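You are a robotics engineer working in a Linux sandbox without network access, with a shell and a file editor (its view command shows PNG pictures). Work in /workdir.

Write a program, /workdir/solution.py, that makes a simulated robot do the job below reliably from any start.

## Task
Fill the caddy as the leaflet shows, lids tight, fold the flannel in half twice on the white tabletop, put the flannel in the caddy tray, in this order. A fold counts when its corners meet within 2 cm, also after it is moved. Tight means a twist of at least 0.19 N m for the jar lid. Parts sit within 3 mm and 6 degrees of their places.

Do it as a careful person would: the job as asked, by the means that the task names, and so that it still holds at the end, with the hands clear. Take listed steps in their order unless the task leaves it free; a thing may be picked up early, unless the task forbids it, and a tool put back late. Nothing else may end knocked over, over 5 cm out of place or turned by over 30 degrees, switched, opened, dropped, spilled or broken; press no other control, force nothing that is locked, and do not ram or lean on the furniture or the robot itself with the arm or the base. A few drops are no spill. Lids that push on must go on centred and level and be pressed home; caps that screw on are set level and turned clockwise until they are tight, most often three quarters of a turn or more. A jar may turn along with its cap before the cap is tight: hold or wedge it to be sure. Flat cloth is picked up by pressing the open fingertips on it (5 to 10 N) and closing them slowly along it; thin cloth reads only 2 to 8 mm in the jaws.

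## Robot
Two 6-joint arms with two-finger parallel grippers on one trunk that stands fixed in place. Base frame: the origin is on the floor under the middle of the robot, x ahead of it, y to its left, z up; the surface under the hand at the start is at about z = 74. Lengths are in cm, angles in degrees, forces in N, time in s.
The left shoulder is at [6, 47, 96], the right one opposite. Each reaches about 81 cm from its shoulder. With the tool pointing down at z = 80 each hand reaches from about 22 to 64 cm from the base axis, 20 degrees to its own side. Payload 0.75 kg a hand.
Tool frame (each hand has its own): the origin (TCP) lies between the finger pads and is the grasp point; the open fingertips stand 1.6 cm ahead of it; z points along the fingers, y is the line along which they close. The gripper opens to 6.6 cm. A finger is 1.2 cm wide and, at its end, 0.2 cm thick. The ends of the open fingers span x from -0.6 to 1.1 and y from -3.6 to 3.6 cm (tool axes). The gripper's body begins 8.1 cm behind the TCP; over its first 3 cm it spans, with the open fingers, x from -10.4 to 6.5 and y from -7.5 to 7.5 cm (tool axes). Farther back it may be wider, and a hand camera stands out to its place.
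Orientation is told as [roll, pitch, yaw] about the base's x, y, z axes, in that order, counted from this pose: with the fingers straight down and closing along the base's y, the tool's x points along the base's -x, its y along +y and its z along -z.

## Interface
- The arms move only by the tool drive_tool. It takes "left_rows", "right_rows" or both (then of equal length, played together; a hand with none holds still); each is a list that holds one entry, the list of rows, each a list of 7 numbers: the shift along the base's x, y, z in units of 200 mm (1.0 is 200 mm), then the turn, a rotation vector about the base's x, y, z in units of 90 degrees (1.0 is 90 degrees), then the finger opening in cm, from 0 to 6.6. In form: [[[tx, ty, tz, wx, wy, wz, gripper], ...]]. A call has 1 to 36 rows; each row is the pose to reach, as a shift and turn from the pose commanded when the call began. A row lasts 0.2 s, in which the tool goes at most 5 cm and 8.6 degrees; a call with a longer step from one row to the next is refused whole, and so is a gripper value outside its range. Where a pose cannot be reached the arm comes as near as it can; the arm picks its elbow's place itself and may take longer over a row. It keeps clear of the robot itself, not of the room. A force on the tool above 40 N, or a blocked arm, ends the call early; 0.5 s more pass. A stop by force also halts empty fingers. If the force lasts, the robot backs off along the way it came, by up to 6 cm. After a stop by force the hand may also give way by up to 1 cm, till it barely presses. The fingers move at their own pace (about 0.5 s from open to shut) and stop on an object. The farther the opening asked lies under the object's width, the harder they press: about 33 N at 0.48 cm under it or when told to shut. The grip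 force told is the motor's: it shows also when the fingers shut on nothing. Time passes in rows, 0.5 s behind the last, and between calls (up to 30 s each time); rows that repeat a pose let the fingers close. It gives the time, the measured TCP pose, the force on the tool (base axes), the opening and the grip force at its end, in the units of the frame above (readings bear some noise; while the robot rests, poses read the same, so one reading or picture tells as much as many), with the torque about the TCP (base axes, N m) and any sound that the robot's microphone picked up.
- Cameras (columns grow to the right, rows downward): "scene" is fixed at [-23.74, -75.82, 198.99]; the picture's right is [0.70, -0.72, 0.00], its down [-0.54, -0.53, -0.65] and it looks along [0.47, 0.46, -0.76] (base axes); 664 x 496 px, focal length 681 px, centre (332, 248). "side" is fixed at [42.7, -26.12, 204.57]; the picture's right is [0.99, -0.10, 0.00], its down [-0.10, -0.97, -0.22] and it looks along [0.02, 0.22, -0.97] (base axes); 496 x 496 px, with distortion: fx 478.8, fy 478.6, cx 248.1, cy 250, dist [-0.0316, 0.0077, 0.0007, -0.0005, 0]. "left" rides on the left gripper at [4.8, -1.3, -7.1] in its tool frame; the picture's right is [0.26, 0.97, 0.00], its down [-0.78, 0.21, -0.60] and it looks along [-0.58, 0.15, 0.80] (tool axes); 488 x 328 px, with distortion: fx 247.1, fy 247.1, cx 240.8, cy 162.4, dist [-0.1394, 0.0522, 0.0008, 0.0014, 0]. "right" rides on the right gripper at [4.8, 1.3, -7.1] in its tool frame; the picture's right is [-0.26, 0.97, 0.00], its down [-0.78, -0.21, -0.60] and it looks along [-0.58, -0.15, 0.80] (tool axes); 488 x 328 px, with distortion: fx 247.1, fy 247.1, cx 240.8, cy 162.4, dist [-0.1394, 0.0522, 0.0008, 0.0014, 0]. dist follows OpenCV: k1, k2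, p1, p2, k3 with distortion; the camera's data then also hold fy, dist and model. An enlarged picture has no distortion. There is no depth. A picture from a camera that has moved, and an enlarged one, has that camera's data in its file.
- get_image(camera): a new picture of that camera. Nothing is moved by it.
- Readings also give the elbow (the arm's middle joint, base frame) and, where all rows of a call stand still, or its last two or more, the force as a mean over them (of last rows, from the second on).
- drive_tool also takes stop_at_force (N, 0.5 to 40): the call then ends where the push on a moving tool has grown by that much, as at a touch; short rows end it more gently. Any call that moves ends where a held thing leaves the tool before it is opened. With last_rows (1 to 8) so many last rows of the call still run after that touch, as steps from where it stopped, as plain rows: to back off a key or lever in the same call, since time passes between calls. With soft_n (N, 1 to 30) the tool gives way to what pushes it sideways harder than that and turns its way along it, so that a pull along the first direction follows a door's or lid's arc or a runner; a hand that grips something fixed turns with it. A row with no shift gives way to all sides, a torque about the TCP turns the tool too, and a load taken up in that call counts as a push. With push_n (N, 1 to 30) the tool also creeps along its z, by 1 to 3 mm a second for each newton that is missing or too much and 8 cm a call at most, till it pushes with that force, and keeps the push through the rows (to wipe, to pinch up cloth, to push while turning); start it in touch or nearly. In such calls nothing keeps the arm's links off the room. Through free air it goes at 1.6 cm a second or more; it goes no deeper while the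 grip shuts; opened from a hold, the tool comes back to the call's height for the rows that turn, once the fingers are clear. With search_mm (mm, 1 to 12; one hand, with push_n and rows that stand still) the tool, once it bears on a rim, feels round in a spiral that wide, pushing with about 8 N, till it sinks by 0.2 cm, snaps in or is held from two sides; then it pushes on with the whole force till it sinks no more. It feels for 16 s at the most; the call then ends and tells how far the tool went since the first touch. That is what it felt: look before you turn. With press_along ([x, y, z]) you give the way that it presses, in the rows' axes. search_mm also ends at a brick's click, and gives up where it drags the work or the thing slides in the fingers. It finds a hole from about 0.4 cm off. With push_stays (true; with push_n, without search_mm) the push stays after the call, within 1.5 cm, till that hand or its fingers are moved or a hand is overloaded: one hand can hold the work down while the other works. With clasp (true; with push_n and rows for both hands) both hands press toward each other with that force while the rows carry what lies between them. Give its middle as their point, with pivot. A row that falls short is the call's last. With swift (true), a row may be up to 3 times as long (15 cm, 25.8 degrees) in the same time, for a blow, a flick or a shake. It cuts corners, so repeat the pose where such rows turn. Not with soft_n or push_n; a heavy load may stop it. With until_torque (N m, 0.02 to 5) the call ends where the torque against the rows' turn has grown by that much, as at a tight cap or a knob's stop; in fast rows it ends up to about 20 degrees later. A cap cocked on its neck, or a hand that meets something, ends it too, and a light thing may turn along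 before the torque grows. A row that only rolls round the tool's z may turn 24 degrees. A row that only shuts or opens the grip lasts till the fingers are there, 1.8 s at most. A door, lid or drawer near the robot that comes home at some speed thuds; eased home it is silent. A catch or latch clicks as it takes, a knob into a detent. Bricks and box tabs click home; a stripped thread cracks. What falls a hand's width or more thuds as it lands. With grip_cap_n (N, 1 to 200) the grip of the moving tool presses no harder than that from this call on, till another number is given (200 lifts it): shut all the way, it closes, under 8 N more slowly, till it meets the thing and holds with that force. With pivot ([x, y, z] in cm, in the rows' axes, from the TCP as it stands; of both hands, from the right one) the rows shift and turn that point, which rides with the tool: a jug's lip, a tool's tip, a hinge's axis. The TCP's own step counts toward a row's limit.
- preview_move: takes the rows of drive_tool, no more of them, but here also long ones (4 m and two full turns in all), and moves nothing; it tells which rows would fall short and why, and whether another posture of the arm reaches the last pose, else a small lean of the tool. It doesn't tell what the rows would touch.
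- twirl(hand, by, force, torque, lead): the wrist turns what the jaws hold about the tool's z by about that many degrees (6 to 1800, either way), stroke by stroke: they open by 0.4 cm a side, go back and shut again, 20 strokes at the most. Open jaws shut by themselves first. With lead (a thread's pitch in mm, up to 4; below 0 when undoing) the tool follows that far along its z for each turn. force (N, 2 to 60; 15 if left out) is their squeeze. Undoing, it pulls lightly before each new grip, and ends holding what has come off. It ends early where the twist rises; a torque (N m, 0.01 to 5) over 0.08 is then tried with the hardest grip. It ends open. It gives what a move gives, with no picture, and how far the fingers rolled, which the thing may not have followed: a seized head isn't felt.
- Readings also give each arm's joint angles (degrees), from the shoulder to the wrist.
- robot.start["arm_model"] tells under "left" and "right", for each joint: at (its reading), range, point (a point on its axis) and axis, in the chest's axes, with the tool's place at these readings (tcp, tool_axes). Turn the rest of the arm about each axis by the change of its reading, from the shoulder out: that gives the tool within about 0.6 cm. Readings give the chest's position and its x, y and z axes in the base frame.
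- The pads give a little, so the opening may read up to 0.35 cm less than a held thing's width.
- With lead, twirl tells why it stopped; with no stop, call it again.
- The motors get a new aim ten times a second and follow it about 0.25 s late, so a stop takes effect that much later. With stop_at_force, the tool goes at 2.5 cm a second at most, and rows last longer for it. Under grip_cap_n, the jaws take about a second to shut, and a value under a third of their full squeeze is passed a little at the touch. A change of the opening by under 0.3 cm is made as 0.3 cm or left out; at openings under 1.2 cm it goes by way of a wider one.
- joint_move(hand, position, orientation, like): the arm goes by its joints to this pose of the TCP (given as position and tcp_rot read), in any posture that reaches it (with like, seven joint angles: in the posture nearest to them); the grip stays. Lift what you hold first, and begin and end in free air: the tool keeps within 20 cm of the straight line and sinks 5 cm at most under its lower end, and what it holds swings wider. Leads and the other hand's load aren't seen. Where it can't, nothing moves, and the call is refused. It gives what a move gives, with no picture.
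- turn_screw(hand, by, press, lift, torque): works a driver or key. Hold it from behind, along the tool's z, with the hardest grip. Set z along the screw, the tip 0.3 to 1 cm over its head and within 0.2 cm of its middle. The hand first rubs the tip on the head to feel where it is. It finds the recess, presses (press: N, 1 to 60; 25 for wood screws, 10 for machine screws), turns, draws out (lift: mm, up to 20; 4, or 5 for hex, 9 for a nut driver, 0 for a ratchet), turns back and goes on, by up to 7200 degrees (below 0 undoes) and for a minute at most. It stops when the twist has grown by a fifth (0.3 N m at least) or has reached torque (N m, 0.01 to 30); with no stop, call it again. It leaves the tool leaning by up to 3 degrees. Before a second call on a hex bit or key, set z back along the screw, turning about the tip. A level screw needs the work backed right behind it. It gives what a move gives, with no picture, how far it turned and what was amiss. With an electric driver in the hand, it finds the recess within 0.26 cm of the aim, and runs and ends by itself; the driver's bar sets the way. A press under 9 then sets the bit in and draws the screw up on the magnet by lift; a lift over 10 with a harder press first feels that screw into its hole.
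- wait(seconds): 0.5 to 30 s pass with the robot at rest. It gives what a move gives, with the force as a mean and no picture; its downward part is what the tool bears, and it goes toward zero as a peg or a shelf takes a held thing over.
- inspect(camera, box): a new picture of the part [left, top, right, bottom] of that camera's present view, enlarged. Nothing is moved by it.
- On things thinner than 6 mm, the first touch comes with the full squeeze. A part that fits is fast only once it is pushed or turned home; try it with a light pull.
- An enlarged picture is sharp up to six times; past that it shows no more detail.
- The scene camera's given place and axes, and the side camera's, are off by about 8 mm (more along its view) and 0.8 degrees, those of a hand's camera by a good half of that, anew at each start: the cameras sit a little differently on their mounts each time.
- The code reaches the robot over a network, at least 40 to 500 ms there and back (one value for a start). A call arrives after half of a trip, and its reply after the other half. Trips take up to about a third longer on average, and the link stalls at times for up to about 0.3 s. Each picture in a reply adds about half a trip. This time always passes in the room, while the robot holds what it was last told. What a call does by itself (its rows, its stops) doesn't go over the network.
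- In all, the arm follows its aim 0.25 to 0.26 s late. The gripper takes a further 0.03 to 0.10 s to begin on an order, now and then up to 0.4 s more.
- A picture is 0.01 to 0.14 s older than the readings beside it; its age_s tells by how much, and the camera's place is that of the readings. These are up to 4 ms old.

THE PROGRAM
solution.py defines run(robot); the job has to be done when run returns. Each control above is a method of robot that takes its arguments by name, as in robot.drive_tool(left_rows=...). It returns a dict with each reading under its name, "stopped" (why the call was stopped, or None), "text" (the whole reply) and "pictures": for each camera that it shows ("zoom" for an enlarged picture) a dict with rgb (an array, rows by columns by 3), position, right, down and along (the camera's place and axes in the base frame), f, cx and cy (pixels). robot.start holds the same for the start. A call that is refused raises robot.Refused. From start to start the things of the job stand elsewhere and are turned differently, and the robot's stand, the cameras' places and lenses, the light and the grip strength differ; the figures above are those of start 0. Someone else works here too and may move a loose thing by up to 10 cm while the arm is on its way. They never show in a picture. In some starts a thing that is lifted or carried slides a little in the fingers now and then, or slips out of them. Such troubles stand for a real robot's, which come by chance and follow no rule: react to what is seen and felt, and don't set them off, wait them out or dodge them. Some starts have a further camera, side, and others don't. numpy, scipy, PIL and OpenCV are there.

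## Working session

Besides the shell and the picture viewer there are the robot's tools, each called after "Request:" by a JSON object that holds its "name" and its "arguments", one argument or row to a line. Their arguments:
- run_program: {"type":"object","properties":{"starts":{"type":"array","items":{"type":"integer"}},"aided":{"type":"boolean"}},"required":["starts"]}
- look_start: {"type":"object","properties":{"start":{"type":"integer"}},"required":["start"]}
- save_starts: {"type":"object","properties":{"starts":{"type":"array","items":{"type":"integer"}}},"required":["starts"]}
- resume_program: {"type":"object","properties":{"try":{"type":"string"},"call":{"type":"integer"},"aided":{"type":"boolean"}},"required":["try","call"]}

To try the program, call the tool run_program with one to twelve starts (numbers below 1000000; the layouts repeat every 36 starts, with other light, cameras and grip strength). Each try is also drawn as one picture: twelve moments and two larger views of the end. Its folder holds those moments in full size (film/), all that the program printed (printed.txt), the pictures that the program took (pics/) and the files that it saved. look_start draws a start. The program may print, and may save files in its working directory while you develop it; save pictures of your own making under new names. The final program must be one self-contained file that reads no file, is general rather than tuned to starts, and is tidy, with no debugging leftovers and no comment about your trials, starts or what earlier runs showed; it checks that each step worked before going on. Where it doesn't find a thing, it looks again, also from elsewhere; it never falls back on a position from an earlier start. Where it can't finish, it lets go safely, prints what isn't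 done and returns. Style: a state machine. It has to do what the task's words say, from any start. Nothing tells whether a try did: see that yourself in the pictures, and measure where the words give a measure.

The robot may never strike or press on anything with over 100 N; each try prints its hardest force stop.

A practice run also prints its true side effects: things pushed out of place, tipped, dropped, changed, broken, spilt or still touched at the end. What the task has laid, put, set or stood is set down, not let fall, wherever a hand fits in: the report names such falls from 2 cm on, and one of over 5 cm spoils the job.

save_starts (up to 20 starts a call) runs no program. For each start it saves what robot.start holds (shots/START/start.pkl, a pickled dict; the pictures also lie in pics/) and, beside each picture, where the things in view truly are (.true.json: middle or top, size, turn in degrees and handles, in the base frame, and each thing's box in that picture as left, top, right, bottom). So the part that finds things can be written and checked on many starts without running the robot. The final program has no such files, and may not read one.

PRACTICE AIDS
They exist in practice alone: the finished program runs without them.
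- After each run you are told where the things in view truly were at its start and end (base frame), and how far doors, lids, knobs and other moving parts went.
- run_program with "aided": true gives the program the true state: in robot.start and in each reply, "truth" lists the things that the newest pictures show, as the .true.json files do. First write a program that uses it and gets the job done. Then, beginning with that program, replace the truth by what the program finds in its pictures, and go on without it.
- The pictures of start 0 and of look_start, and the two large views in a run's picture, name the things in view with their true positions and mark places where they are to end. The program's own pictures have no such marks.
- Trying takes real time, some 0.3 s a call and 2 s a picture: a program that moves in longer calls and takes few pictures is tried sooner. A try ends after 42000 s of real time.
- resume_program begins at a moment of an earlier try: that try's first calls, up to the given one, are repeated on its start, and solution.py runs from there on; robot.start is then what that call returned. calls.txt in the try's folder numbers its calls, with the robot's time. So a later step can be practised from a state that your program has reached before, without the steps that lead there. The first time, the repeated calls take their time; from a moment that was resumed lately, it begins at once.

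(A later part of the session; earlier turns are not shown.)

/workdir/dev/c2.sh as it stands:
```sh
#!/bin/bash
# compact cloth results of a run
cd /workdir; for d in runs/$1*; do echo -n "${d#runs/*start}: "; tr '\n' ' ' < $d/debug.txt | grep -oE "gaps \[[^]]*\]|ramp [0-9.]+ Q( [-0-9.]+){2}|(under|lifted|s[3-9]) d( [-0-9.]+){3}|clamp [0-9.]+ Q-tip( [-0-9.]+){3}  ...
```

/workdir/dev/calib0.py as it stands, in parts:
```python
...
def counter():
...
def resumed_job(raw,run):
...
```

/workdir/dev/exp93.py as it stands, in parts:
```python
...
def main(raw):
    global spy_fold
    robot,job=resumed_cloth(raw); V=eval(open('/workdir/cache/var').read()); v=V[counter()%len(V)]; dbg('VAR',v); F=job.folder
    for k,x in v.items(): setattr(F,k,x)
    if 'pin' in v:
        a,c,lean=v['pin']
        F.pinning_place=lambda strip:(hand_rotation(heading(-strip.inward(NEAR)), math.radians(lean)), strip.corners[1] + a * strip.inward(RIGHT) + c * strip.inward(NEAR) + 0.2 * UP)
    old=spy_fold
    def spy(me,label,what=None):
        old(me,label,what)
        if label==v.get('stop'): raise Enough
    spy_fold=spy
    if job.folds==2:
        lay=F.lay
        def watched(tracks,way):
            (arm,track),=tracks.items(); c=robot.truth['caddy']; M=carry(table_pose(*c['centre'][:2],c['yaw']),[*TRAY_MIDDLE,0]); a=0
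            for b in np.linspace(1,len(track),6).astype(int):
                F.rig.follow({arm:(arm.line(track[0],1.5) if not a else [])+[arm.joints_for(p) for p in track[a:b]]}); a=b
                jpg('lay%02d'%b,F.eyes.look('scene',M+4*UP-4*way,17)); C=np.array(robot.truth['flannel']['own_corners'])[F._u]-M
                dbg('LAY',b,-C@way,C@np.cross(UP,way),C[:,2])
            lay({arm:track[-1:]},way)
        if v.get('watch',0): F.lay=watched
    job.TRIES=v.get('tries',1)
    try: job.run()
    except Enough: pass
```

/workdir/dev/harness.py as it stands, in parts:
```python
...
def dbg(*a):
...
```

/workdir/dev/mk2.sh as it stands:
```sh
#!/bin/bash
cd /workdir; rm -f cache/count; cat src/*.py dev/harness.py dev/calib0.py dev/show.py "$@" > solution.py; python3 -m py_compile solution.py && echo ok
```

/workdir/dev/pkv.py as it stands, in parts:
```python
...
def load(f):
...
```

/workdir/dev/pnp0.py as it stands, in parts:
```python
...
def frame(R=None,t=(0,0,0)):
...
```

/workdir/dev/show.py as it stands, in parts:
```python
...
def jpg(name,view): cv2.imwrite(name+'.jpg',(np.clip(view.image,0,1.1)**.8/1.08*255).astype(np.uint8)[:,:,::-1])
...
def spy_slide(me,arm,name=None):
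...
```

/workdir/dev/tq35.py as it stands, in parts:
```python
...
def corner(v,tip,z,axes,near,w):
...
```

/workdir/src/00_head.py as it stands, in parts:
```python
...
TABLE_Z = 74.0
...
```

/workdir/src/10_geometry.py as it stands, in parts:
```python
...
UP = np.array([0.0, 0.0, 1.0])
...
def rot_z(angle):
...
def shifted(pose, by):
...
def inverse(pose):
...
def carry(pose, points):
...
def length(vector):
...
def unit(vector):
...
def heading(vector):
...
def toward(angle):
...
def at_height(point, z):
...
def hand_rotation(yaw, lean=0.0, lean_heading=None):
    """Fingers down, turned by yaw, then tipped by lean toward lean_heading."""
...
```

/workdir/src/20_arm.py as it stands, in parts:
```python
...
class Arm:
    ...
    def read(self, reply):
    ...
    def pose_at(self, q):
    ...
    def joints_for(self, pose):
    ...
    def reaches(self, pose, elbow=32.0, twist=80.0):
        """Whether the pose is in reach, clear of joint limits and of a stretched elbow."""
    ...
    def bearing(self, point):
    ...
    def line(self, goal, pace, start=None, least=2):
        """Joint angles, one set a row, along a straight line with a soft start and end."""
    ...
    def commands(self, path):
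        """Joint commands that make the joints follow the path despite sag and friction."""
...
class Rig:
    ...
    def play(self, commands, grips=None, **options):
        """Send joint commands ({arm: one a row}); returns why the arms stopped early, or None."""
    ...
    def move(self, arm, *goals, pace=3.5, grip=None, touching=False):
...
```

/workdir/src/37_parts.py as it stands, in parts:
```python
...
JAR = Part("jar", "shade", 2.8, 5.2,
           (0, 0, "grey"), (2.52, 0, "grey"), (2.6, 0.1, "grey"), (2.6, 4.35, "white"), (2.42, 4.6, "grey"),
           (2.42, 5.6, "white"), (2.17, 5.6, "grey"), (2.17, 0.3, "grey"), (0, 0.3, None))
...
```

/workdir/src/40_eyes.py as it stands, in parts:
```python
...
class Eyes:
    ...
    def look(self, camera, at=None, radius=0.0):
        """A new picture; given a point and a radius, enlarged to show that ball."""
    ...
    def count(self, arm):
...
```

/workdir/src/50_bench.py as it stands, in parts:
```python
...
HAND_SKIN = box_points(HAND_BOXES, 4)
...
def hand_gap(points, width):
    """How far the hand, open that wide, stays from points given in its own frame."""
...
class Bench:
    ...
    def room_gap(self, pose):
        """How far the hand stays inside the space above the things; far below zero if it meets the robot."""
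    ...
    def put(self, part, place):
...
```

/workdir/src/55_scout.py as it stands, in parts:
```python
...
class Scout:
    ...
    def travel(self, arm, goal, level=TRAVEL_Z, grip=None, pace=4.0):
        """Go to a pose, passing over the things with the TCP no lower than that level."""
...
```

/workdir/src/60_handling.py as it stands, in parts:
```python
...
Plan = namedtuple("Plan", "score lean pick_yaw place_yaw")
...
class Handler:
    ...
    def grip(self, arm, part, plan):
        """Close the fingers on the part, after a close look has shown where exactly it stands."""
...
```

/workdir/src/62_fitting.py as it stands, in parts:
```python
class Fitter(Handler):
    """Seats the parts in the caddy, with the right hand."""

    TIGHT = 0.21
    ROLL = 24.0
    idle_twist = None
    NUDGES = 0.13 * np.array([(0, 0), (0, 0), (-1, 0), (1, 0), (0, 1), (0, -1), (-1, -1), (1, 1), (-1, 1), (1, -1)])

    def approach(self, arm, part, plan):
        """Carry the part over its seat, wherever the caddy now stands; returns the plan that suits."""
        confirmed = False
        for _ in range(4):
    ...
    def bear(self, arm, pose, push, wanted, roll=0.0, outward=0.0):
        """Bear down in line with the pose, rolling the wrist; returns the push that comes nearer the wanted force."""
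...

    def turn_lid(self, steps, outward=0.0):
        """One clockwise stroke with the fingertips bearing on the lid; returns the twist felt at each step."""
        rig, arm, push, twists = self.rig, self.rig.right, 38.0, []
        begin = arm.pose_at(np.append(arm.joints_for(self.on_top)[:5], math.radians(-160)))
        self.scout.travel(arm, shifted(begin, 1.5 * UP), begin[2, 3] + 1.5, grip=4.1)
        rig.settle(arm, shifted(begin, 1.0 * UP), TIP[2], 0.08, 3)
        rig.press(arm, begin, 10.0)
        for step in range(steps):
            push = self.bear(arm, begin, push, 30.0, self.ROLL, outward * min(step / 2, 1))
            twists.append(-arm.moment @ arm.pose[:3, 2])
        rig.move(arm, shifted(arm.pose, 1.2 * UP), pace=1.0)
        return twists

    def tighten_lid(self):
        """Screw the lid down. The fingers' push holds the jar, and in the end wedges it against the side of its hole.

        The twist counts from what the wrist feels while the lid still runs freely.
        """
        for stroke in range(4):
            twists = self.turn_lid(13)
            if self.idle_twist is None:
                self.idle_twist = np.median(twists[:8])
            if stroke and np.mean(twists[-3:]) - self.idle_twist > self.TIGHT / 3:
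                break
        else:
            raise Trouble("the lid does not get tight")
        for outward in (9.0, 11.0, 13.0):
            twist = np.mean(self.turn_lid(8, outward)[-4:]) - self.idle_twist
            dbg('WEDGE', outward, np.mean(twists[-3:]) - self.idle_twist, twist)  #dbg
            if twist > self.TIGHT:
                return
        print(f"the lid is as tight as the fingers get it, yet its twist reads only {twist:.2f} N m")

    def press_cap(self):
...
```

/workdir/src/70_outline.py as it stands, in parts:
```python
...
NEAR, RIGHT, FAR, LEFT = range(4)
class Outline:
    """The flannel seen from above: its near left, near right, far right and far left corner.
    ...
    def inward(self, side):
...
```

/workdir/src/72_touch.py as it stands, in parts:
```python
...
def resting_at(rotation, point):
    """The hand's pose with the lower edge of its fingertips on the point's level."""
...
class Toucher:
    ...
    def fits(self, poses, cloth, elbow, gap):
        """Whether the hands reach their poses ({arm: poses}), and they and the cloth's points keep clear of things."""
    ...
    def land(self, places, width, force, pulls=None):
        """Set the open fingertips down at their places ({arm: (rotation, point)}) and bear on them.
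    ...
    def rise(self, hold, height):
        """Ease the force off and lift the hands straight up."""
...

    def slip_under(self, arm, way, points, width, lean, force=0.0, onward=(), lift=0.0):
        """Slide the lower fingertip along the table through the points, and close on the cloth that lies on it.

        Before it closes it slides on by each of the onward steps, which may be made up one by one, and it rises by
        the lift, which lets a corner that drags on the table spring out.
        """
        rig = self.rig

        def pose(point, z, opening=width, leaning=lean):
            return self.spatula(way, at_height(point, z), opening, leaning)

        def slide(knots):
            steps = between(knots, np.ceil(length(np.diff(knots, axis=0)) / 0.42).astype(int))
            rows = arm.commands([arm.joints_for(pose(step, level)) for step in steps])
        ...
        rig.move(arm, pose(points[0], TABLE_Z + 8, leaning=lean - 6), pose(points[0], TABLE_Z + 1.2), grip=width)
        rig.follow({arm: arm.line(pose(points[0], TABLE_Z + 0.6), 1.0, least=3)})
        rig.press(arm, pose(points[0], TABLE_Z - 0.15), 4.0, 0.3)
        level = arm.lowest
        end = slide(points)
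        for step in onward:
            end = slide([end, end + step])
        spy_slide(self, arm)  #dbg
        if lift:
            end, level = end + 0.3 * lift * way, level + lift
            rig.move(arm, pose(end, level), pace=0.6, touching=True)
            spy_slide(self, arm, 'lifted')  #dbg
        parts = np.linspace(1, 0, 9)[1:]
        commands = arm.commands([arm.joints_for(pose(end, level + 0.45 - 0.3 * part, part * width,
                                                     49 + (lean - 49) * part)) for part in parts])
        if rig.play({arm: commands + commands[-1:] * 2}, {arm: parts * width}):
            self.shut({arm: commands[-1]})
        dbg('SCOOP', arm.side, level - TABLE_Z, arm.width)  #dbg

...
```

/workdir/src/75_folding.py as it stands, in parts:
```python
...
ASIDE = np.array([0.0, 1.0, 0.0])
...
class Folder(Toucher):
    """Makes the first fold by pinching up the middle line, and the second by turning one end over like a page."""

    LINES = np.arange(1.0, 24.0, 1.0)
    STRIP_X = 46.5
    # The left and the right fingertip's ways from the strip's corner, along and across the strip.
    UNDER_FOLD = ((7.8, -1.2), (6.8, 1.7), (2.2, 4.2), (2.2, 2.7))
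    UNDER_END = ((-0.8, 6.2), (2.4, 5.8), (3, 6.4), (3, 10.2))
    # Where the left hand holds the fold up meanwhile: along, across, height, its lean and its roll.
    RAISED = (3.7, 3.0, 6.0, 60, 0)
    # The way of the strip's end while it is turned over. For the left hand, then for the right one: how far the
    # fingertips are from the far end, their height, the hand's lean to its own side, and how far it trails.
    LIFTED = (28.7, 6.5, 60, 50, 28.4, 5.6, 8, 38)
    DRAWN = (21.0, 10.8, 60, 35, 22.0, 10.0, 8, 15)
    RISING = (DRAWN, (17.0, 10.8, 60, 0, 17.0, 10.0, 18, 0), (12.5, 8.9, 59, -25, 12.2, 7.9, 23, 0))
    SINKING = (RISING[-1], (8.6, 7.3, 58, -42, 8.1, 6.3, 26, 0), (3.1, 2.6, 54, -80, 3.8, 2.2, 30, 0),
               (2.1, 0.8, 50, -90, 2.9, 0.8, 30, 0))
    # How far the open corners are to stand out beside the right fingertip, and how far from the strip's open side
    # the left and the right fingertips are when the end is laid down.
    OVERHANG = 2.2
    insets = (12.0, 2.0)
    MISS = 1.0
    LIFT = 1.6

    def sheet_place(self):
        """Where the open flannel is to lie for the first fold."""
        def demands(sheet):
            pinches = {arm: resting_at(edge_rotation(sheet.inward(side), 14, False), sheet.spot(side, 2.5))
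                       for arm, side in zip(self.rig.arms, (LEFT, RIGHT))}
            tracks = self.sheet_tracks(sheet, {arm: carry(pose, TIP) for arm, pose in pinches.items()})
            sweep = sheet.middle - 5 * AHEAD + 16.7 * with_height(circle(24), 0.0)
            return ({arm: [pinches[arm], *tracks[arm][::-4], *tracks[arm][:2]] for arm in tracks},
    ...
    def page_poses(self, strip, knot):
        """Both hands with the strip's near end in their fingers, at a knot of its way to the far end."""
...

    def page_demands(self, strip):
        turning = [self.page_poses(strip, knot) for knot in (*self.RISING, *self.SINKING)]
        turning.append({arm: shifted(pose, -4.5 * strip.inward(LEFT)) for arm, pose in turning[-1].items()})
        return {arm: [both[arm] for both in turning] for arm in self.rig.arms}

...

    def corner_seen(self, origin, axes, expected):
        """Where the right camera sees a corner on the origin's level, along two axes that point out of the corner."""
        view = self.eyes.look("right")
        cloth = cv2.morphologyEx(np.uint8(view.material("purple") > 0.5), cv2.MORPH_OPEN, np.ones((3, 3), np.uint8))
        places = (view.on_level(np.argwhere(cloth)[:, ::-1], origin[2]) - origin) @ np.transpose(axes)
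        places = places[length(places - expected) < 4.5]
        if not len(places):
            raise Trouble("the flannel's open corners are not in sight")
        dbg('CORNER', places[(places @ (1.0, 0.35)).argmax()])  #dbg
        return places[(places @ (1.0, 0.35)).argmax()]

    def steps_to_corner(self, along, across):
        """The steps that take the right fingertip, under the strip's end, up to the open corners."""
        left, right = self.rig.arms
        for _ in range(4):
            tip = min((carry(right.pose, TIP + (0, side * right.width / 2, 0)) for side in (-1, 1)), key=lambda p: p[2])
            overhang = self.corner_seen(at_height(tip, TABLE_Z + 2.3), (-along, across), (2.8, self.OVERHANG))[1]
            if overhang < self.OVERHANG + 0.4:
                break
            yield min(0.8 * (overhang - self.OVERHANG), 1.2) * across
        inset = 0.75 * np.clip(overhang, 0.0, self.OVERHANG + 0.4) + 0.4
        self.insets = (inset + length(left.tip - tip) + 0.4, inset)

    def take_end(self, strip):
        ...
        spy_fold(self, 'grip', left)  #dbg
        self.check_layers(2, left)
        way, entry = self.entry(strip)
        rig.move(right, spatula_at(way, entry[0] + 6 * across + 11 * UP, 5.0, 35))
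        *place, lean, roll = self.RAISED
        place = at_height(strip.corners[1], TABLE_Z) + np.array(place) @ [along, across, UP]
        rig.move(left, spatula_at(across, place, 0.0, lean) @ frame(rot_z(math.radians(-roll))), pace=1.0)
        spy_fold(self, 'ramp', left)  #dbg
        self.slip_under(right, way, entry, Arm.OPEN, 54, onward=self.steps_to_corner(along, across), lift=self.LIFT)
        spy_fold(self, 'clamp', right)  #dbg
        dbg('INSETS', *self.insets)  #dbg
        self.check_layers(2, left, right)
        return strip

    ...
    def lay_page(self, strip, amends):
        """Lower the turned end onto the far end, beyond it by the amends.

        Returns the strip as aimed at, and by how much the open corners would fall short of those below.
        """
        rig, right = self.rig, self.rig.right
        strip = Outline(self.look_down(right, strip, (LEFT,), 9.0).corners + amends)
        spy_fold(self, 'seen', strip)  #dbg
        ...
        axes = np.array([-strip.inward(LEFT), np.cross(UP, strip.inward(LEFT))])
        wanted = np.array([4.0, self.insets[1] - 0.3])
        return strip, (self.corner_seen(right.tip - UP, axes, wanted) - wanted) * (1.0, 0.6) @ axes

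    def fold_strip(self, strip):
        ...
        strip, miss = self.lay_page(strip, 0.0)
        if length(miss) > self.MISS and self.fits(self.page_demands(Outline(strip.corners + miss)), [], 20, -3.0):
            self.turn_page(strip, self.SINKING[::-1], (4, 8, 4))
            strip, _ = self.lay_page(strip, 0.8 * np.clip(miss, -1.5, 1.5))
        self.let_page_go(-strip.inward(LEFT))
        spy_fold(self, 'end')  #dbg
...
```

```bash
cd /workdir; grep -ao "CORNER.*" runs/17[78]_*/debug.txt; python3 - <<'E'
def sub(f,a,b):
    s=open(f).read(); assert s.count(a)==1,(f,a,s.count(a)); open(f,'w').write(s.replace(a,b))
sub('src/72_touch.py','''width, lean, force=0.0, onward=(), lift=0.0):
        """Slide the lower fingertip along the table through the points, and close on the cloth that lies on it.

        Before it closes it slides on by each of the onward steps, which may be made up one by one, and it rises by
        the lift, which lets a corner that drags on the table spring out.
''','''width, lean, force=0.0, onward=()):
        """Slide the lower fingertip along the table through the points, and close on the cloth that lies on it.

        Before it closes it slides on by each of the onward steps; they may be made up one by one.
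''')
sub('src/72_touch.py','''        if lift:
            end, level = end + 0.3 * lift * way, level + lift
            rig.move(arm, pose(end, level), pace=0.6, touching=True)
            spy_slide(self, arm, 'lifted')  #dbg
''','')
f='src/75_folding.py'
sub(f,', lift=self.LIFT)',')')
sub(f,'''    # How far the open corners are to stand out beside the right fingertip, and how far from the strip's open side
    # the left and the right fingertips are when the end is laid down.
    OVERHANG = 2.2
    insets = (12.0, 2.0)
    MISS = 1.0
    LIFT = 1.6
''','''    # Where the open corners should show from the right fingertip, lengthwise and sideways: when they are taken and
    # when they are laid down. They are laid anew if they would miss those below by more than MISS.
    TAKEN, LAID, MISS = np.array([2.8, 2.2]), np.array([3.85, 2.05]), 0.85
    # How far off TAKEN they did show, and how far from the strip's open side the left and right fingertips come down.
    excess, insets = np.zeros(2), (12.0, 2.0)
''')
sub(f,'''            overhang = self.corner_seen(at_height(tip, TABLE_Z + 2.3), (-along, across), (2.8, self.OVERHANG))[1]
            if overhang < self.OVERHANG + 0.4:
                break
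            yield min(0.8 * (overhang - self.OVERHANG), 1.2) * across
        inset = 0.75 * np.clip(overhang, 0.0, self.OVERHANG + 0.4) + 0.4
''','''            self.excess = self.corner_offset(at_height(tip, TABLE_Z + 2.3), (-along, across), self.TAKEN)
            if self.excess[1] < 0.4:
                break
            yield min(0.8 * self.excess[1], 1.2) * across
        inset = 1.9 + 0.75 * np.clip(self.excess[1], -2.0, 0.4)
''')
sub(f,'''    def corner_seen(self, origin, axes, expected):
        """Where the right camera sees a corner on the origin's level, along two axes that point out of the corner."""''','''    def corner_offset(self, origin, axes, expected):
        """How far off its expected place the right camera sees a corner, along two axes that point out of it."""''')
sub(f,'''        return places[(places @ (1.0, 0.35)).argmax()]
''','''        return places[(places @ (1.0, 0.35)).argmax()] - expected
''')
sub(f,'''        wanted = np.array([4.0, self.insets[1] - 0.3])
        return strip, (self.corner_seen(right.tip - UP, axes, wanted) - wanted) * (1.0, 0.6) @ axes
''','''        offset = self.corner_offset(right.tip - UP, axes, self.LAID + (1.3, 0.6) * self.excess)
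        dbg('MISS', offset * (0.8, 0.65) @ axes)  #dbg
        return strip, offset * (0.8, 0.65) @ axes
''')
sub(f,'''    def page_demands(self, strip):
        turning = [self.page_poses(strip, knot) for knot in (*self.RISING, *self.SINKING)]
        turning.append({arm: shifted(pose, -4.5 * strip.inward(LEFT)) for arm, pose in turning[-1].items()})
''','''    def page_demands(self, strip, knots=RISING + SINKING, beyond=4.5):
        turning = [self.page_poses(strip, knot) for knot in knots]
        turning.append({arm: shifted(pose, -beyond * strip.inward(LEFT)) for arm, pose in turning[-1].items()})
''')
sub(f,'''        if length(miss) > self.MISS and self.fits(self.page_demands(Outline(strip.corners + miss)), [], 20, -3.0):
''','''        demands = self.page_demands(Outline(strip.corners + miss), self.SINKING, 2.0)
        if length(miss) > self.MISS and self.fits(demands, [], 20, -3.0):
''')
sub(f,'0.8 * np.clip(miss, -1.5, 1.5))','0.9 * np.clip(miss, -1.5, 1.5))')
sub(f,'UNDER_FOLD = ((7.8, -1.2), (6.8, 1.7), (2.2, 4.2), (2.2, 2.7))','UNDER_FOLD = ((7.8, -1.2), (6.8, 1.7), (1.9, 4.1), (1.9, 2.6))')
sub(f,'UNDER_END = ((-0.8, 6.2), (2.4, 5.8), (3, 6.4), (3, 10.2))','UNDER_END = ((-0.8, 6.4), (1.8, 6.1), (2.3, 6.8), (2.3, 10.7))')
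sub(f,'''    # Where the left hand holds the fold up meanwhile: along, across, height, its lean and its roll.
    RAISED = (3.7, 3.0, 6.0, 60, 0)''','''    # Where the left hand holds the fold meanwhile: along, across, height, lean, and a roll that tips the end's edge up.
    RAISED = (3.7, 3.0, 5.9, 60, 35)''')
f='src/62_fitting.py'
sub(f,'''    def turn_lid(self, steps, outward=0.0):
        """One clockwise stroke with the fingertips bearing on the lid; returns the twist felt at each step."""
        rig, arm, push, twists = self.rig, self.rig.right, 38.0, []
        begin = arm.pose_at(np.append(arm.joints_for(self.on_top)[:5], math.radians(-160)))
''','''    def turn_lid(self, steps, wedge=0.0):
        """A clockwise stroke with the fingertips bearing on the lid, sideways by wedge; returns the twists felt."""
        rig, arm, push, outward, twists = self.rig, self.rig.right, 38.0, 0.0, []
        away = toward(arm.bearing(self.on_top[:3, 3]))
        begin = arm.pose_at(np.append(arm.joints_for(shifted(self.on_top, -0.015 * wedge * away))[:5], math.radians(-160)))
''')
sub(f,'''        for step in range(steps):
            push = self.bear(arm, begin, push, 30.0, self.ROLL, outward * min(step / 2, 1))
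''','''        for _ in range(steps):
            push = self.bear(arm, begin, push, 29.0, self.ROLL, outward)
            outward = np.clip(outward + 0.5 * (wedge + arm.force @ away), 0.7 * wedge, 2.0 * wedge)
''')
sub(f,'''        for outward in (9.0, 11.0, 13.0):
            twist = np.mean(self.turn_lid(8, outward)[-4:]) - self.idle_twist
            dbg('WEDGE', outward, np.mean(twists[-3:]) - self.idle_twist, twist)  #dbg
            if twist > self.TIGHT:
                return
        print(f"the lid is as tight as the fingers get it, yet its twist reads only {twist:.2f} N m")
''','''        best = 0.0
        for wedge in (9.0, 10.0, 11.0):
            best = max(best, np.mean(self.turn_lid(8, wedge)[-4:]) - self.idle_twist)
            dbg('WEDGE', wedge, np.mean(twists[-3:]) - self.idle_twist, best)  #dbg
            if best > 1.3 * self.TIGHT:
                break
        if best < self.TIGHT:
            print(f"the lid is as tight as the fingers get it, yet its twist reads only {best:.2f} N m")
''')
sub(f,'TIGHT = 0.21','TIGHT = 0.19')
sub('dev/exp93.py',"    old=spy_fold\n","""    if 'wrong' in v:
        lp=F.lay_page; F.lay_page=lambda strip,amends:lp(strip,amends+np.array(v['wrong']))
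    old=spy_fold
""")
E
cat > cache/var <<'E'
[dict(stop='end',wrong=(1.,.8,0),MISS=0.),
 dict(stop='end',wrong=(-1.,-.6,0),MISS=0.)]
E
dev/mk2.sh dev/rs.py dev/exp93.py
```

```text
runs/177_start10073/debug.txt:CORNER [3.33 3.15]
runs/177_start10073/debug.txt:CORNER [3.21 1.97]
runs/178_start10073/debug.txt:CORNER [2.94 3.7 ]
runs/178_start10073/debug.txt:CORNER [2.66 2.02]
ok
```

Request:
{"name": "resume_program", "arguments": {
  "try": "175_start10073",
  "call": 529,
  "aided": true
}}

```text
start 10073: the program ran to its end; ended at 921 s after 56 calls; force stops 0; side effects: none; picture: runs/179_start10073/film.png
truly, at the start (base frame, cm): caddy middle [38.9, -25.7, 75.5], turned -85.0 degrees; soaking jar middle [54.9, 45.4, 76.8], turned 147.0 degrees; ring sieve middle [38.3, 35.3, 76.3], turned -93.0 degrees; silver wash bottle middle [29.9, 54.0, 78.5], turned 157.0 degrees; eye loupe middle [47.9, 24.1, 76.2], turned 46.0 degrees; ring brush middle [43.7, 31.5, 78.5], turned -112.0 degrees; jar lid middle [31.2, 26.8, 74.7], turned 2.0 degrees; bottle cap middle [38.5, 21.1, 75.0], turned -83.0 degrees; flannel middle [48.2, 4.5, 74.2], its own corners [[31.9, 17.2, 74.1], [34.9, -11.2, 74.3], [64.5, -8.3, 74.1], [61.6, 20.2, 74.1]], 96% lying open; white tabletop top [56.2, 7.5, 74.0], turned -90.0 degrees; caddy tray top [43.5, -25.2, 74.8], turned -85.0 degrees
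truly, at the end (base frame, cm): caddy middle [38.9, -25.6, 75.5], turned -85.0 degrees; soaking jar middle [28.4, -20.1, 77.6], turned -15.0 degrees; silver wash bottle middle [27.0, -27.5, 79.3], turned 62.0 degrees; eye loupe middle [27.7, -34.0, 77.0], turned 2.0 degrees; ring brush middle [32.3, -30.2, 79.4], turned -104.0 degrees; jar lid middle [28.4, -20.1, 80.0], turned 148.0 degrees; bottle cap middle [27.0, -27.5, 83.4], turned -110.0 degrees; flannel middle [44.1, 4.4, 74.5], its own corners [[51.8, -1.7, 74.1], [52.3, -0.6, 75.2], [52.5, -0.2, 74.4], [51.9, -2.1, 74.3]], 27% lying open; white tabletop top [56.2, 7.5, 74.0], turned -90.0 degrees; caddy tray top [43.5, -25.2, 74.8], turned -85.0 degrees; leaflet middle [76.9, -2.0, 87.3], turned -87.0 degrees
```

Request:
{"name": "resume_program", "arguments": {
  "try": "175_start10073",
  "call": 529,
  "aided": true
}}

```text
start 10073: the program ran to its end; ended at 929 s after 62 calls; force stops 0; side effects: none; picture: runs/180_start10073/film.png
truly, at the start (base frame, cm): caddy middle [38.9, -25.7, 75.5], turned -85.0 degrees; soaking jar middle [54.9, 45.4, 76.8], turned 147.0 degrees; ring sieve middle [38.3, 35.3, 76.3], turned -93.0 degrees; silver wash bottle middle [29.9, 54.0, 78.5], turned 157.0 degrees; eye loupe middle [47.9, 24.1, 76.2], turned 46.0 degrees; ring brush middle [43.7, 31.5, 78.5], turned -112.0 degrees; jar lid middle [31.2, 26.8, 74.7], turned 2.0 degrees; bottle cap middle [38.5, 21.1, 75.0], turned -83.0 degrees; flannel middle [48.2, 4.5, 74.2], its own corners [[31.9, 17.2, 74.1], [34.9, -11.2, 74.3], [64.5, -8.3, 74.1], [61.6, 20.2, 74.1]], 96% lying open; white tabletop top [56.2, 7.5, 74.0], turned -90.0 degrees; caddy tray top [43.5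, -25.2, 74.8], turned -85.0 degrees
truly, at the end (base frame, cm): caddy middle [38.9, -25.6, 75.5], turned -85.0 degrees; soaking jar middle [28.4, -20.1, 77.6], turned -15.0 degrees; silver wash bottle middle [27.0, -27.5, 79.3], turned 62.0 degrees; eye loupe middle [27.7, -34.0, 77.0], turned 2.0 degrees; ring brush middle [32.3, -30.2, 79.4], turned -104.0 degrees; jar lid middle [28.4, -20.1, 80.0], turned 148.0 degrees; bottle cap middle [27.0, -27.5, 83.4], turned -110.0 degrees; flannel middle [42.9, 3.6, 74.4], its own corners [[51.0, -2.4, 74.1], [49.2, -3.2, 74.9], [49.8, -2.8, 74.5], [51.1, -2.7, 74.3]], 27% lying open; white tabletop top [56.2, 7.5, 74.0], turned -90.0 degrees; caddy tray top [43.5, -25.2, 74.8], turned -85.0 degrees; leaflet middle [76.9, -2.0, 87.3], turned -87.0 degrees
```

```bash
cd /workdir; for r in 179 180; do dev/c2.sh $r; grep -aoE "(CORNER|MISS|INSETS) .*" runs/${r}_*/debug.txt | tr '\n' '|'; echo; done
```

```text
10073: gaps [0.4 0.4]|ramp 0.24 Q -0.6 2.4|under d -0.2 0.1 0.3|clamp 0.24 Q-tip -2.7 -2.6 2.4 d 0.0 -0.1 0.3|seen err 1.5 1.8|Q-tip -0.4 -2.8 2.4 Emoved 1.1 0.7|end 1.99 Q-E 0.6 1.5 0.6|
CORNER [2.57 2.93]|CORNER [2.5  2.24]|INSETS 11.97 1.93|CORNER [3.5  2.84]|MISS [ 0.06 -0.5   0.  ]|
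10073: gaps [0.4 0.4]|ramp 0.24 Q -0.1 2.5|under d -0.1 0.0 0.2|clamp 0.24 Q-tip -2.5 -2.8 2.1 d 0.0 -0.1 0.3|seen err -0.4 0.4|Q-tip -0.4 -3.0 1.9 Emoved -0.1 0.0|seen err 0.2 0.8|Q-tip -0.3 -3.0 1.9 Emoved 0.1 0.3|end 2.13 Q-E -1.5 -0.5 0.5|
CORNER [2.4  2.46]|INSETS 11.82 2.1|CORNER [4.14 1.83]|MISS [0.63 0.3  0.  ]|CORNER [4.21 1.85]|MISS [0.67 0.31 0.  ]|
```

```bash
cd /workdir; grep -aoE "missL( [-0-9.]+){3} missR( [-0-9.]+){3}" runs/179_*/debug.txt runs/180_*/debug.txt runs/175_*/debug.txt | cut -d: -f2; cat > dev/tq45.py <<'E'
import pickle,sys,numpy as np
f=open('runs/%s/log.pkl'%sys.argv[1],'rb'); a,b=int(sys.argv[2]),int(sys.argv[3])
try:
    while True:
        k,name,args,e=pickle.load(f)
        if a<=k<=b:
            if 'right_position' not in e: print(k,name); continue
            print(k,name,[len(args[s][0]) for s in args if s.endswith('rows')],e['left_position'],e['left_contact_force'],e['right_position'],e['right_contact_force'],e['text'].split('\n')[0][:110])
except EOFError: pass
E
python3 dev/tq45.py 180_start10073 30 62 | tail -24
```

```text
missL -0.2 -0.6 0.1 missR -0.7 0.7 0.8
missL -0.2 -0.7 0.1 missR -0.4 0.4 0.6
missL -0.3 -0.7 0.1 missR -0.9 0.4 0.6
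missL -0.4 -0.4 0.4 missR -0.2 1.0 0.9
missL -0.7 -0.7 0.3 missR -0.7 1.0 0.5
missL -0.3 -0.4 0.2 missR 0.2 1.2 0.8
missL -0.6 -0.8 0.6 missR -0.5 0.5 0.3
missL -0.8 -1.2 0.2 missR -1.2 0.9 0.5
missL -0.5 -0.8 0.4 missR -0.1 1.1 0.6
missL -0.6 -0.8 0.5 missR 0.0 0.9 0.7
missL -0.6 -0.6 0.1 missR -1.1 0.7 0.3
missL -0.1 -0.6 0.3 missR -0.0 0.9 0.4
missL -0.6 -0.9 0.3 missR -0.5 1.3 0.6
missL -0.4 -0.4 0.3 missR -0.5 0.6 0.4
39 get_image
40 drive_tool [10] [36.37, 9.72, 81.52] [2.9, -2.2, -5.6] [34.1, -0.31, 76.61] [-0.4, 0.3, 0.1] t: 897.8
41 get_image
42 drive_tool [7, 7] [33.64, 9.7, 82.07] [4.4, -4.2, -7.9] [32.77, -2.23, 81.19] [3.6, 12.9, -5.9] t: 899.9
43 drive_tool [18, 18] [30.67, 9.55, 86.3] [4.9, -6.6, -5.6] [28.84, -2.72, 85.31] [0.5, 2.3, -6.3] t: 904.0
44 inspect
45 drive_tool [11, 11] [39.06, 9.34, 84.65] [-6.7, 0.7, 3.4] [37.95, -2.97, 82.71] [-8.0, -6.2, 1.9] t: 906.9
46 get_image
47 drive_tool [4, 4] [37.95, 9.61, 84.53] [7.5, -5.2, -7.8] [37.55, -2.76, 82.79] [-7.7, -6.8, 0.9] t: 908.3
48 drive_tool [16, 16] [48.04, 9.89, 76.88] [-3.6, 0.6, 4.0] [46.65, -1.79, 76.12] [-11.5, -8.1, 6.2] t: 912.3
49 inspect
50 get_image
51 drive_tool [16, 16] [38.03, 9.79, 84.44] [7.4, -5.5, -7.4] [37.56, -2.76, 82.92] [8.1, 12.5, -4.2] t: 916.3
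52 get_image
53 drive_tool [2, 2] [38.17, 9.79, 84.53] [7.1, -5.4, -6.5] [37.94, -2.74, 82.84] [-8.7, -7.3, 1.2] t: 917.3
54 drive_tool [16, 16] [48.14, 10.28, 76.84] [-7.4, 1.5, 4.7] [46.82, -1.49, 76.09] [-12.6, -8.5, 6.8] t: 921.1
55 inspect
56 get_image
57 drive_tool [9] [47.94, 13.71, 77.53] [8.2, -3.8, -7.9] [47.09, -1.73, 76.09] [-9.7, -7.6, 7.2] t: 923.6
58 get_image
59 drive_tool [15] [47.94, 13.72, 77.58] [7.0, -3.5, -5.7] [51.55, -2.02, 77.37] [8.0, 5.0, -5.8] t: 927.3
60 get_image
61 drive_tool [7, 7] [46.73, 15.3, 84.43] [9.2, -3.9, -7.0] [50.37, -4.38, 84.54] [17.9, 13.2, -4.2] t: 929.3
62 inspect
```

```bash
cd /workdir; ls runs/172_start10046 | grep -v "^[0-9]" | tr '\n' ' '; grep -a "UNDER\|STRIP\|^pick" runs/172_start10046/debug.txt | head -4 | cut -c1-260; grep -a "^UNDER" runs/17[235]_*/debug.txt runs/16[12]_*/debug.txt | awk '$3<0.8' | cut -c1-80; cat > dev/tq46.py <<'E'
import pickle,sys,numpy as np
f=open('runs/%s/log.pkl'%sys.argv[1],'rb'); n=int(sys.argv[2]); T={}
try:
    while True:
        k,name,args,e=pickle.load(f)
        if k>n: break
        t=e.get('truth')
        if t:
            for x in (t.values() if isinstance(t,dict) else t):
                for y in (x if isinstance(x,list) else [x]): T[y['name']]=(k,{a:b for a,b in y.items() if a not in('name','box','size','corners')})
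except EOFError: pass
for k,v in T.items():
    if len(sys.argv)<4 or sys.argv[3] in k: print(k,str(v)[:230])
E
python3 dev/tq46.py 172_start10046 1; cat dev/exp84.py; dev/pm.sh 300 3 172_start10046/{001_pick_jar,strip,002_hold_jar}.jpg
```

```text
calls.txt debug.txt film film.png log.pkl pics printed.txt solution.py strip.jpg UNDER jar 0.19
pick left jar [ 1.8   0.   -0.83 -1.16] fit [-0.04 -0.04  0.1 ] 0.78 141
STRIP [ 7.3 -7.7 -5.3] [26.45 24.05 79.89] [[27.1, 21.5, 76.0], [31.5, -7.2, 74.3], [61.2, -5.3, 74.1], [55.1, 23.8, 74.1]]
pick right jar [1.8  0.   1.16 0.29] fit [-0.11 -0.02  0.37] 0.79 145
runs/172_start10046/debug.txt:UNDER jar 0.19
runs/172_start10051/debug.txt:UNDER loupe 0.47
runs/175_start10072/debug.txt:UNDER cap 0.63
runs/162_start10036/debug.txt:UNDER cap 0.51
caddy (1, {'centre': [49.0, -27.3, 75.5], 'yaw': -7.0, 'tilt': 0, 'foot_top_z': [74.0, 77.0]})
soaking jar (1, {'centre': [29.2, 21.6, 76.8], 'yaw': -34.0, 'tilt': 0, 'foot_top_z': [74.0, 79.6]})
ring sieve (1, {'centre': [51.7, 45.2, 76.3], 'yaw': 97.0, 'tilt': 0, 'foot_top_z': [74.0, 78.7]})
silver wash bottle (1, {'centre': [38.8, 37.7, 78.5], 'yaw': 160.0, 'tilt': 0, 'foot_top_z': [74.0, 83.0]})
eye loupe (1, {'centre': [31.7, 42.3, 76.2], 'yaw': -136.0, 'tilt': 0, 'foot_top_z': [74.0, 78.4]})
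ring brush (1, {'centre': [40.4, 31.8, 78.5], 'yaw': -93.0, 'tilt': 0, 'foot_top_z': [74.0, 83.1]})
jar lid (1, {'centre': [54.3, 36.7, 74.7], 'yaw': -100.0, 'tilt': 0, 'foot_top_z': [74.0, 75.5]})
bottle cap (1, {'centre': [44.9, 23.0, 75.0], 'yaw': 52.0, 'tilt': 0, 'foot_top_z': [74.0, 75.9]})
flannel (1, {'centre': [45.9, 6.4, 74.2], 'top_z': 75.8, 'own_corners': [[29.5, 19.3, 74.4], [32.6, -9.2, 74.2], [62.1, -6.4, 74.1], [59.3, 22.1, 74.1]], 'lies_open': 0.97})
white tabletop (1, {'top': [56.2, 7.5, 74.0], 'yaw': -90.0})
caddy tray (1, {'top': [49.6, -22.8, 74.8], 'yaw': -7.0})
def main(raw):
    robot,job=resumed_job(raw,'137_start3602'); rig=job.rig; L,R=rig.arms; F=job.folder; L.grip=0.0; v=counter()
    R.lag=R.pressing(R.q+R.lag,16)-R.q
    def spy(s):
        jpg(s,job.eyes.look('left')); T=robot.truth; C=np.array(T['flannel']['own_corners']); dbg('>',s,L.force,R.force,R.width,C[0]-T['soaking jar']['centre'],T['soaking jar']['tilt'],length(C[0]-R.tip))
    way=unit(at_height(L.place-R.place,0)); spy('begin')
    hold={R:R.pressing(R.q+R.lag,-8)}; F.shut(hold); spy('shut')
    rig.press(L,L.pose,20); F.rise(hold,0.4); P=R.pose
    for k in range(1,9):
        stop=rig.play({R:R.commands(R.line(shifted(P,-1.5*k*way),.6))}); spy('pull%d'%k)
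        T=robot.truth
        if stop or length((np.array(T['flannel']['own_corners'][0])-T['soaking jar']['centre']))>4.0 or length(R.force)>36: break
```

View /workdir/view/m.png

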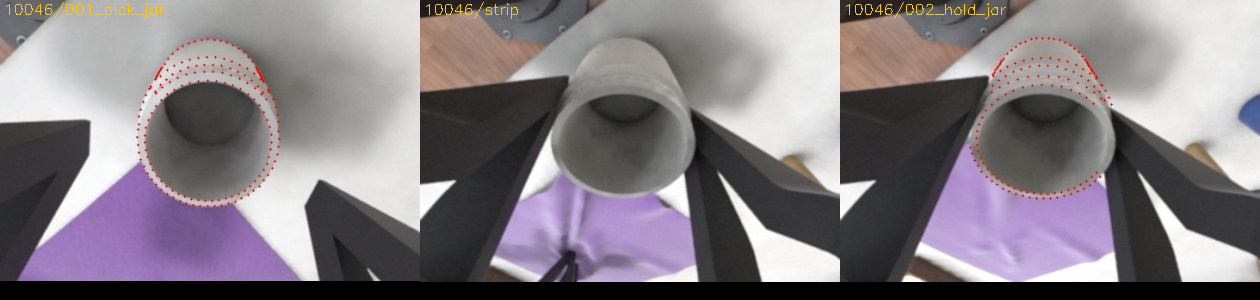

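```bash
cd /workdir; sed -n 48,66p runs/172_start10046/calls.txt | tr '\n' ';'; grep -n "def resumed_job" -A12 dev/*.py | cut -d- -f3- | head -16; grep -n "def hand_rotation" -A8 src/10*; grep -a "^>" runs/140*/debug.txt | cut -c1-150 | sed 's/  */ /g'
cat > dev/exp97.py <<'E'
def main(raw):
    robot,job=resumed_job(raw,'172_start10046'); rig=job.rig; L,R=rig.arms; F=job.folder; v=counter()
    job.bench.put(JAR,np.array([29.2,21.6,74])); foot=job.bench.loose[JAR]; middle=np.array([45.9,6.4,74]); way=unit(foot-middle)
    def spy(s,cam='left'):
        jpg(s,job.eyes.look(cam)); T=robot.truth; C=np.array(T['flannel']['own_corners']); d=C[0]-T['soaking jar']['centre']; dbg('>',s,L.force,R.force,d,T['soaking jar']['tilt'],length(C[0]-R.tip)); return length(d)>4.2
    job.fitter.grip(L,JAR,Plan(1,0.,heading(-way)-math.pi/2,0))
    places=[(hand_rotation(heading(way)+t,math.radians(40),heading(way)),foot-d*way+.1*UP) for d in (8,9,10,12,14) for t in (-math.pi,0)]
    gaps=[(hand_gap(carry(inverse(resting_at(*p))@L.pose,HAND_SKIN),4.),R.reaches(resting_at(*p),20,125),job.bench.room_gap(resting_at(*p))) for p in places]; dbg('GAPS',np.array(gaps).T)
    place=next(p for p,g in zip(places,gaps) if g[0]>2 and g[1] and g[2]>0)
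    job.scout.travel(R,shifted(resting_at(*place),5*UP-8*way)); hold,_=F.land({R:place},2.5,26.); spy('begin'); P=L.pose
    for k,(d,a) in enumerate([(2,0),(3.5,0),(3.5,40),(3.5,80),(3.5,0),(5,0),(6,0),(7,0),(8,0),(9,0),(10,0)] if v==0 else [(d,0) for d in range(2,11)]):
        stop=rig.play({L:L.commands(L.line(frame(rot_z(math.radians(a))@P[:3,:3],P[:3,3]+.4*UP+d*way),.6 if v or k not in (2,3,4) else 2.))}); dbg('>',d,a,stop)
        if spy('pull%d'%k) or stop: break
    rig.move(L,shifted(L.pose,6*UP+3*ASIDE),pace=1.2); spy('off','right'); F.rise(hold,10); spy('up','right')
E
dev/mk2.sh dev/exp97.py
```

```text
48 95.4 s get_image;49 97.5 s drive_tool;50 97.6 s get_image;51 100.4 s drive_tool;52 100.5 s get_image;53 103.8 s drive_tool;54 103.9 s inspect;55 105.1 s drive_tool;56 106.6 s drive_tool;57 107.8 s drive_tool;58 109.1 s drive_tool;59 111.1 s drive_tool;60 112.4 s drive_tool;61 117.6 s drive_tool;62 118.7 s drive_tool;63 119.7 s drive_tool;64 121.0 s drive_tool;65 122.3 s drive_tool;66 123.5 s drive_tool;dev/calib0.py:16:def resumed_job(raw,run):
    robot=Logged(raw); now=robot.start; robot.start=_pk.load(open('/workdir/runs/%s/log.pkl'%run,'rb'))[3]
    for c,p in robot.start['pictures'].items():
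        f='/workdir/runs/%s/pics/000_%s.png'%(run,c)
        p['rgb']=cv2.imread(f)[:,:,::-1] if _os.path.exists(f) else _pk.load(open('/workdir/shots/%s/start.pkl'%run.split('start')[1],'rb'))['pictures'][c]['rgb']
    job=Job(robot); cached_calibration(robot,job.rig,job.eyes,job.scout); job.calibrated=True
    for a in job.rig.arms: a.read(now); a.lag=a.slack(a.q)[0]; a.grip=min(a.width,6.6)
    return robot,job
89:def hand_rotation(yaw, lean=0.0, lean_heading=None):
90-    """Fingers down, turned by yaw, then tipped by lean toward lean_heading."""
91-    way = toward(yaw if lean_heading is None else lean_heading)
92-    return turn(np.cross(way, UP) * lean) @ rot_z(yaw) @ HAND_DOWN
> begin [-1.7 2.2 2.8] [ 0.6 1.7 13.2] 4.0 [ 0.3 -2.4 -2.4] 0 21.24
> shut [-1.1 1.48 2.66] [ 1.61 2.89 11.01] 0.2 [ 0.3 -2.4 -2.4] 0 21.19
> pull1 [-2.1 1.7 16.7] [11. 17.5 1. ] 0.2 [ 0.3 -2.4 -2.4] 0 21.55
> pull2 [-1.4 2.7 17.5] [ 9.9 17.8 1.5] 0.2 [ 0.3 -2.4 -2.4] 0 22.36
> pull3 [-0.8 1.8 16.7] [ 8.9 18.5 1.6] 0.2 [ 0.3 -2.4 -2.4] 0 23.0
> pull4 [-0.9 1.5 16.6] [ 4.7 15.4 -1.9] 0.2 [ 0.3 -2.4 -2.4] 0 23.65
> pull5 [-0.5 0.5 13.8] [ 4.7 17.5 0. ] 0.2 [ 0.3 -2.4 -2.4] 0 24.04
> pull6 [ 1.3 -1.6 15.4] [-8.3 5.1 5.8] 0.2 [ 0.3 -2.4 -2.4] 0 24.31
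> pull7 [ 2. -1.1 13.8] [-18.4 -1.2 11.3] 0.2 [ 0.4 -2.3 -2.4] 0 24.43
> pull8 [ 1.6 -1.2 12.7] [-12.3 -9.7 11.4] 0.2 [ 7.3 -24.7 -2.7] 0 15.68
ok
```

Request:
{"name": "resume_program", "arguments": {
  "try": "172_start10046",
  "call": 52,
  "aided": true
}}

```text
start 10046: the program ran to its end; ended at 113 s after 7 calls; force stops 0; side effects: soak jar is still touched; picture: runs/181_start10046/film.png
truly, at the start (base frame, cm): caddy middle [49.0, -27.3, 75.5], turned -7.0 degrees; soaking jar middle [29.2, 21.6, 76.8], turned -34.0 degrees; ring sieve middle [51.7, 45.2, 76.3], turned 97.0 degrees; silver wash bottle middle [38.8, 37.7, 78.5], turned 160.0 degrees; eye loupe middle [31.7, 42.3, 76.2], turned -136.0 degrees; ring brush middle [40.4, 31.8, 78.5], turned -93.0 degrees; jar lid middle [54.3, 36.7, 74.7], turned -100.0 degrees; bottle cap middle [44.9, 23.0, 75.0], turned 52.0 degrees; flannel middle [45.9, 6.4, 74.2], its own corners [[29.5, 19.3, 74.4], [32.6, -9.2, 74.2], [62.1, -6.4, 74.1], [59.3, 22.1, 74.1]], 97% lying open; white tabletop top [56.2, 7.5, 74.0], turned -90.0 degrees; caddy tray top [49.6, -22.8, 74.8], turned -7.0 degrees
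truly, at the end (base frame, cm): caddy middle [49.0, -27.3, 75.5], turned -7.0 degrees; soaking jar middle [29.2, 21.7, 76.8], turned -35.0 degrees; ring sieve middle [51.7, 45.2, 76.3], turned 97.0 degrees; silver wash bottle middle [38.8, 37.7, 78.5], turned 160.0 degrees; eye loupe middle [31.7, 42.3, 76.2], turned -136.0 degrees; ring brush middle [40.4, 31.8, 78.5], turned -93.0 degrees; jar lid middle [54.3, 36.7, 74.7], turned -100.0 degrees; bottle cap middle [44.9, 23.0, 75.0], turned 52.0 degrees; flannel middle [45.8, 6.4, 74.2], its own corners [[29.5, 19.3, 74.4], [32.6, -9.2, 74.2], [62.1, -6.4, 74.1], [59.3, 22.1, 74.1]], 97% lying open; white tabletop top [56.2, 7.5, 74.0], turned -90.0 degrees; caddy tray top [49.6, -22.8, 74.8], turned -7.0 degrees
```

```bash
cd /workdir; grep -a -A3 "^>\|GAPS" runs/181*/debug.txt | cut -c1-150 | sed 's/  */ /g'; dev/pm.sh 200 5 181_*/{begin,pull?,off,up}.jpg
```

```text
GAPS [[ 1.3 -0.62 2.07 0.14 2.83 0.9 4.37 2.43 5.9 3.84]
 [ 0. 0. 0. 0. 0. 0. 0. 0. 0. 0. ]
 [14.15 13.55 13.95 14.29 13.21 15.03 11.73 15.76 10.26 14.28]]
CRASH Traceback (most recent call last):Traceback (most recent call last):
  File "<stdin>", line 8, in <module>
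    return _nx.concatenate(arrs, 0, dtype=dtype, casting=casting)
           ~~~~~~~~~~~~~~~^^^^^^^^^^^^^^^^^^^^^^^^^^^^^^^^^^^^^^^
ValueError: need at least one array to concatenate
```

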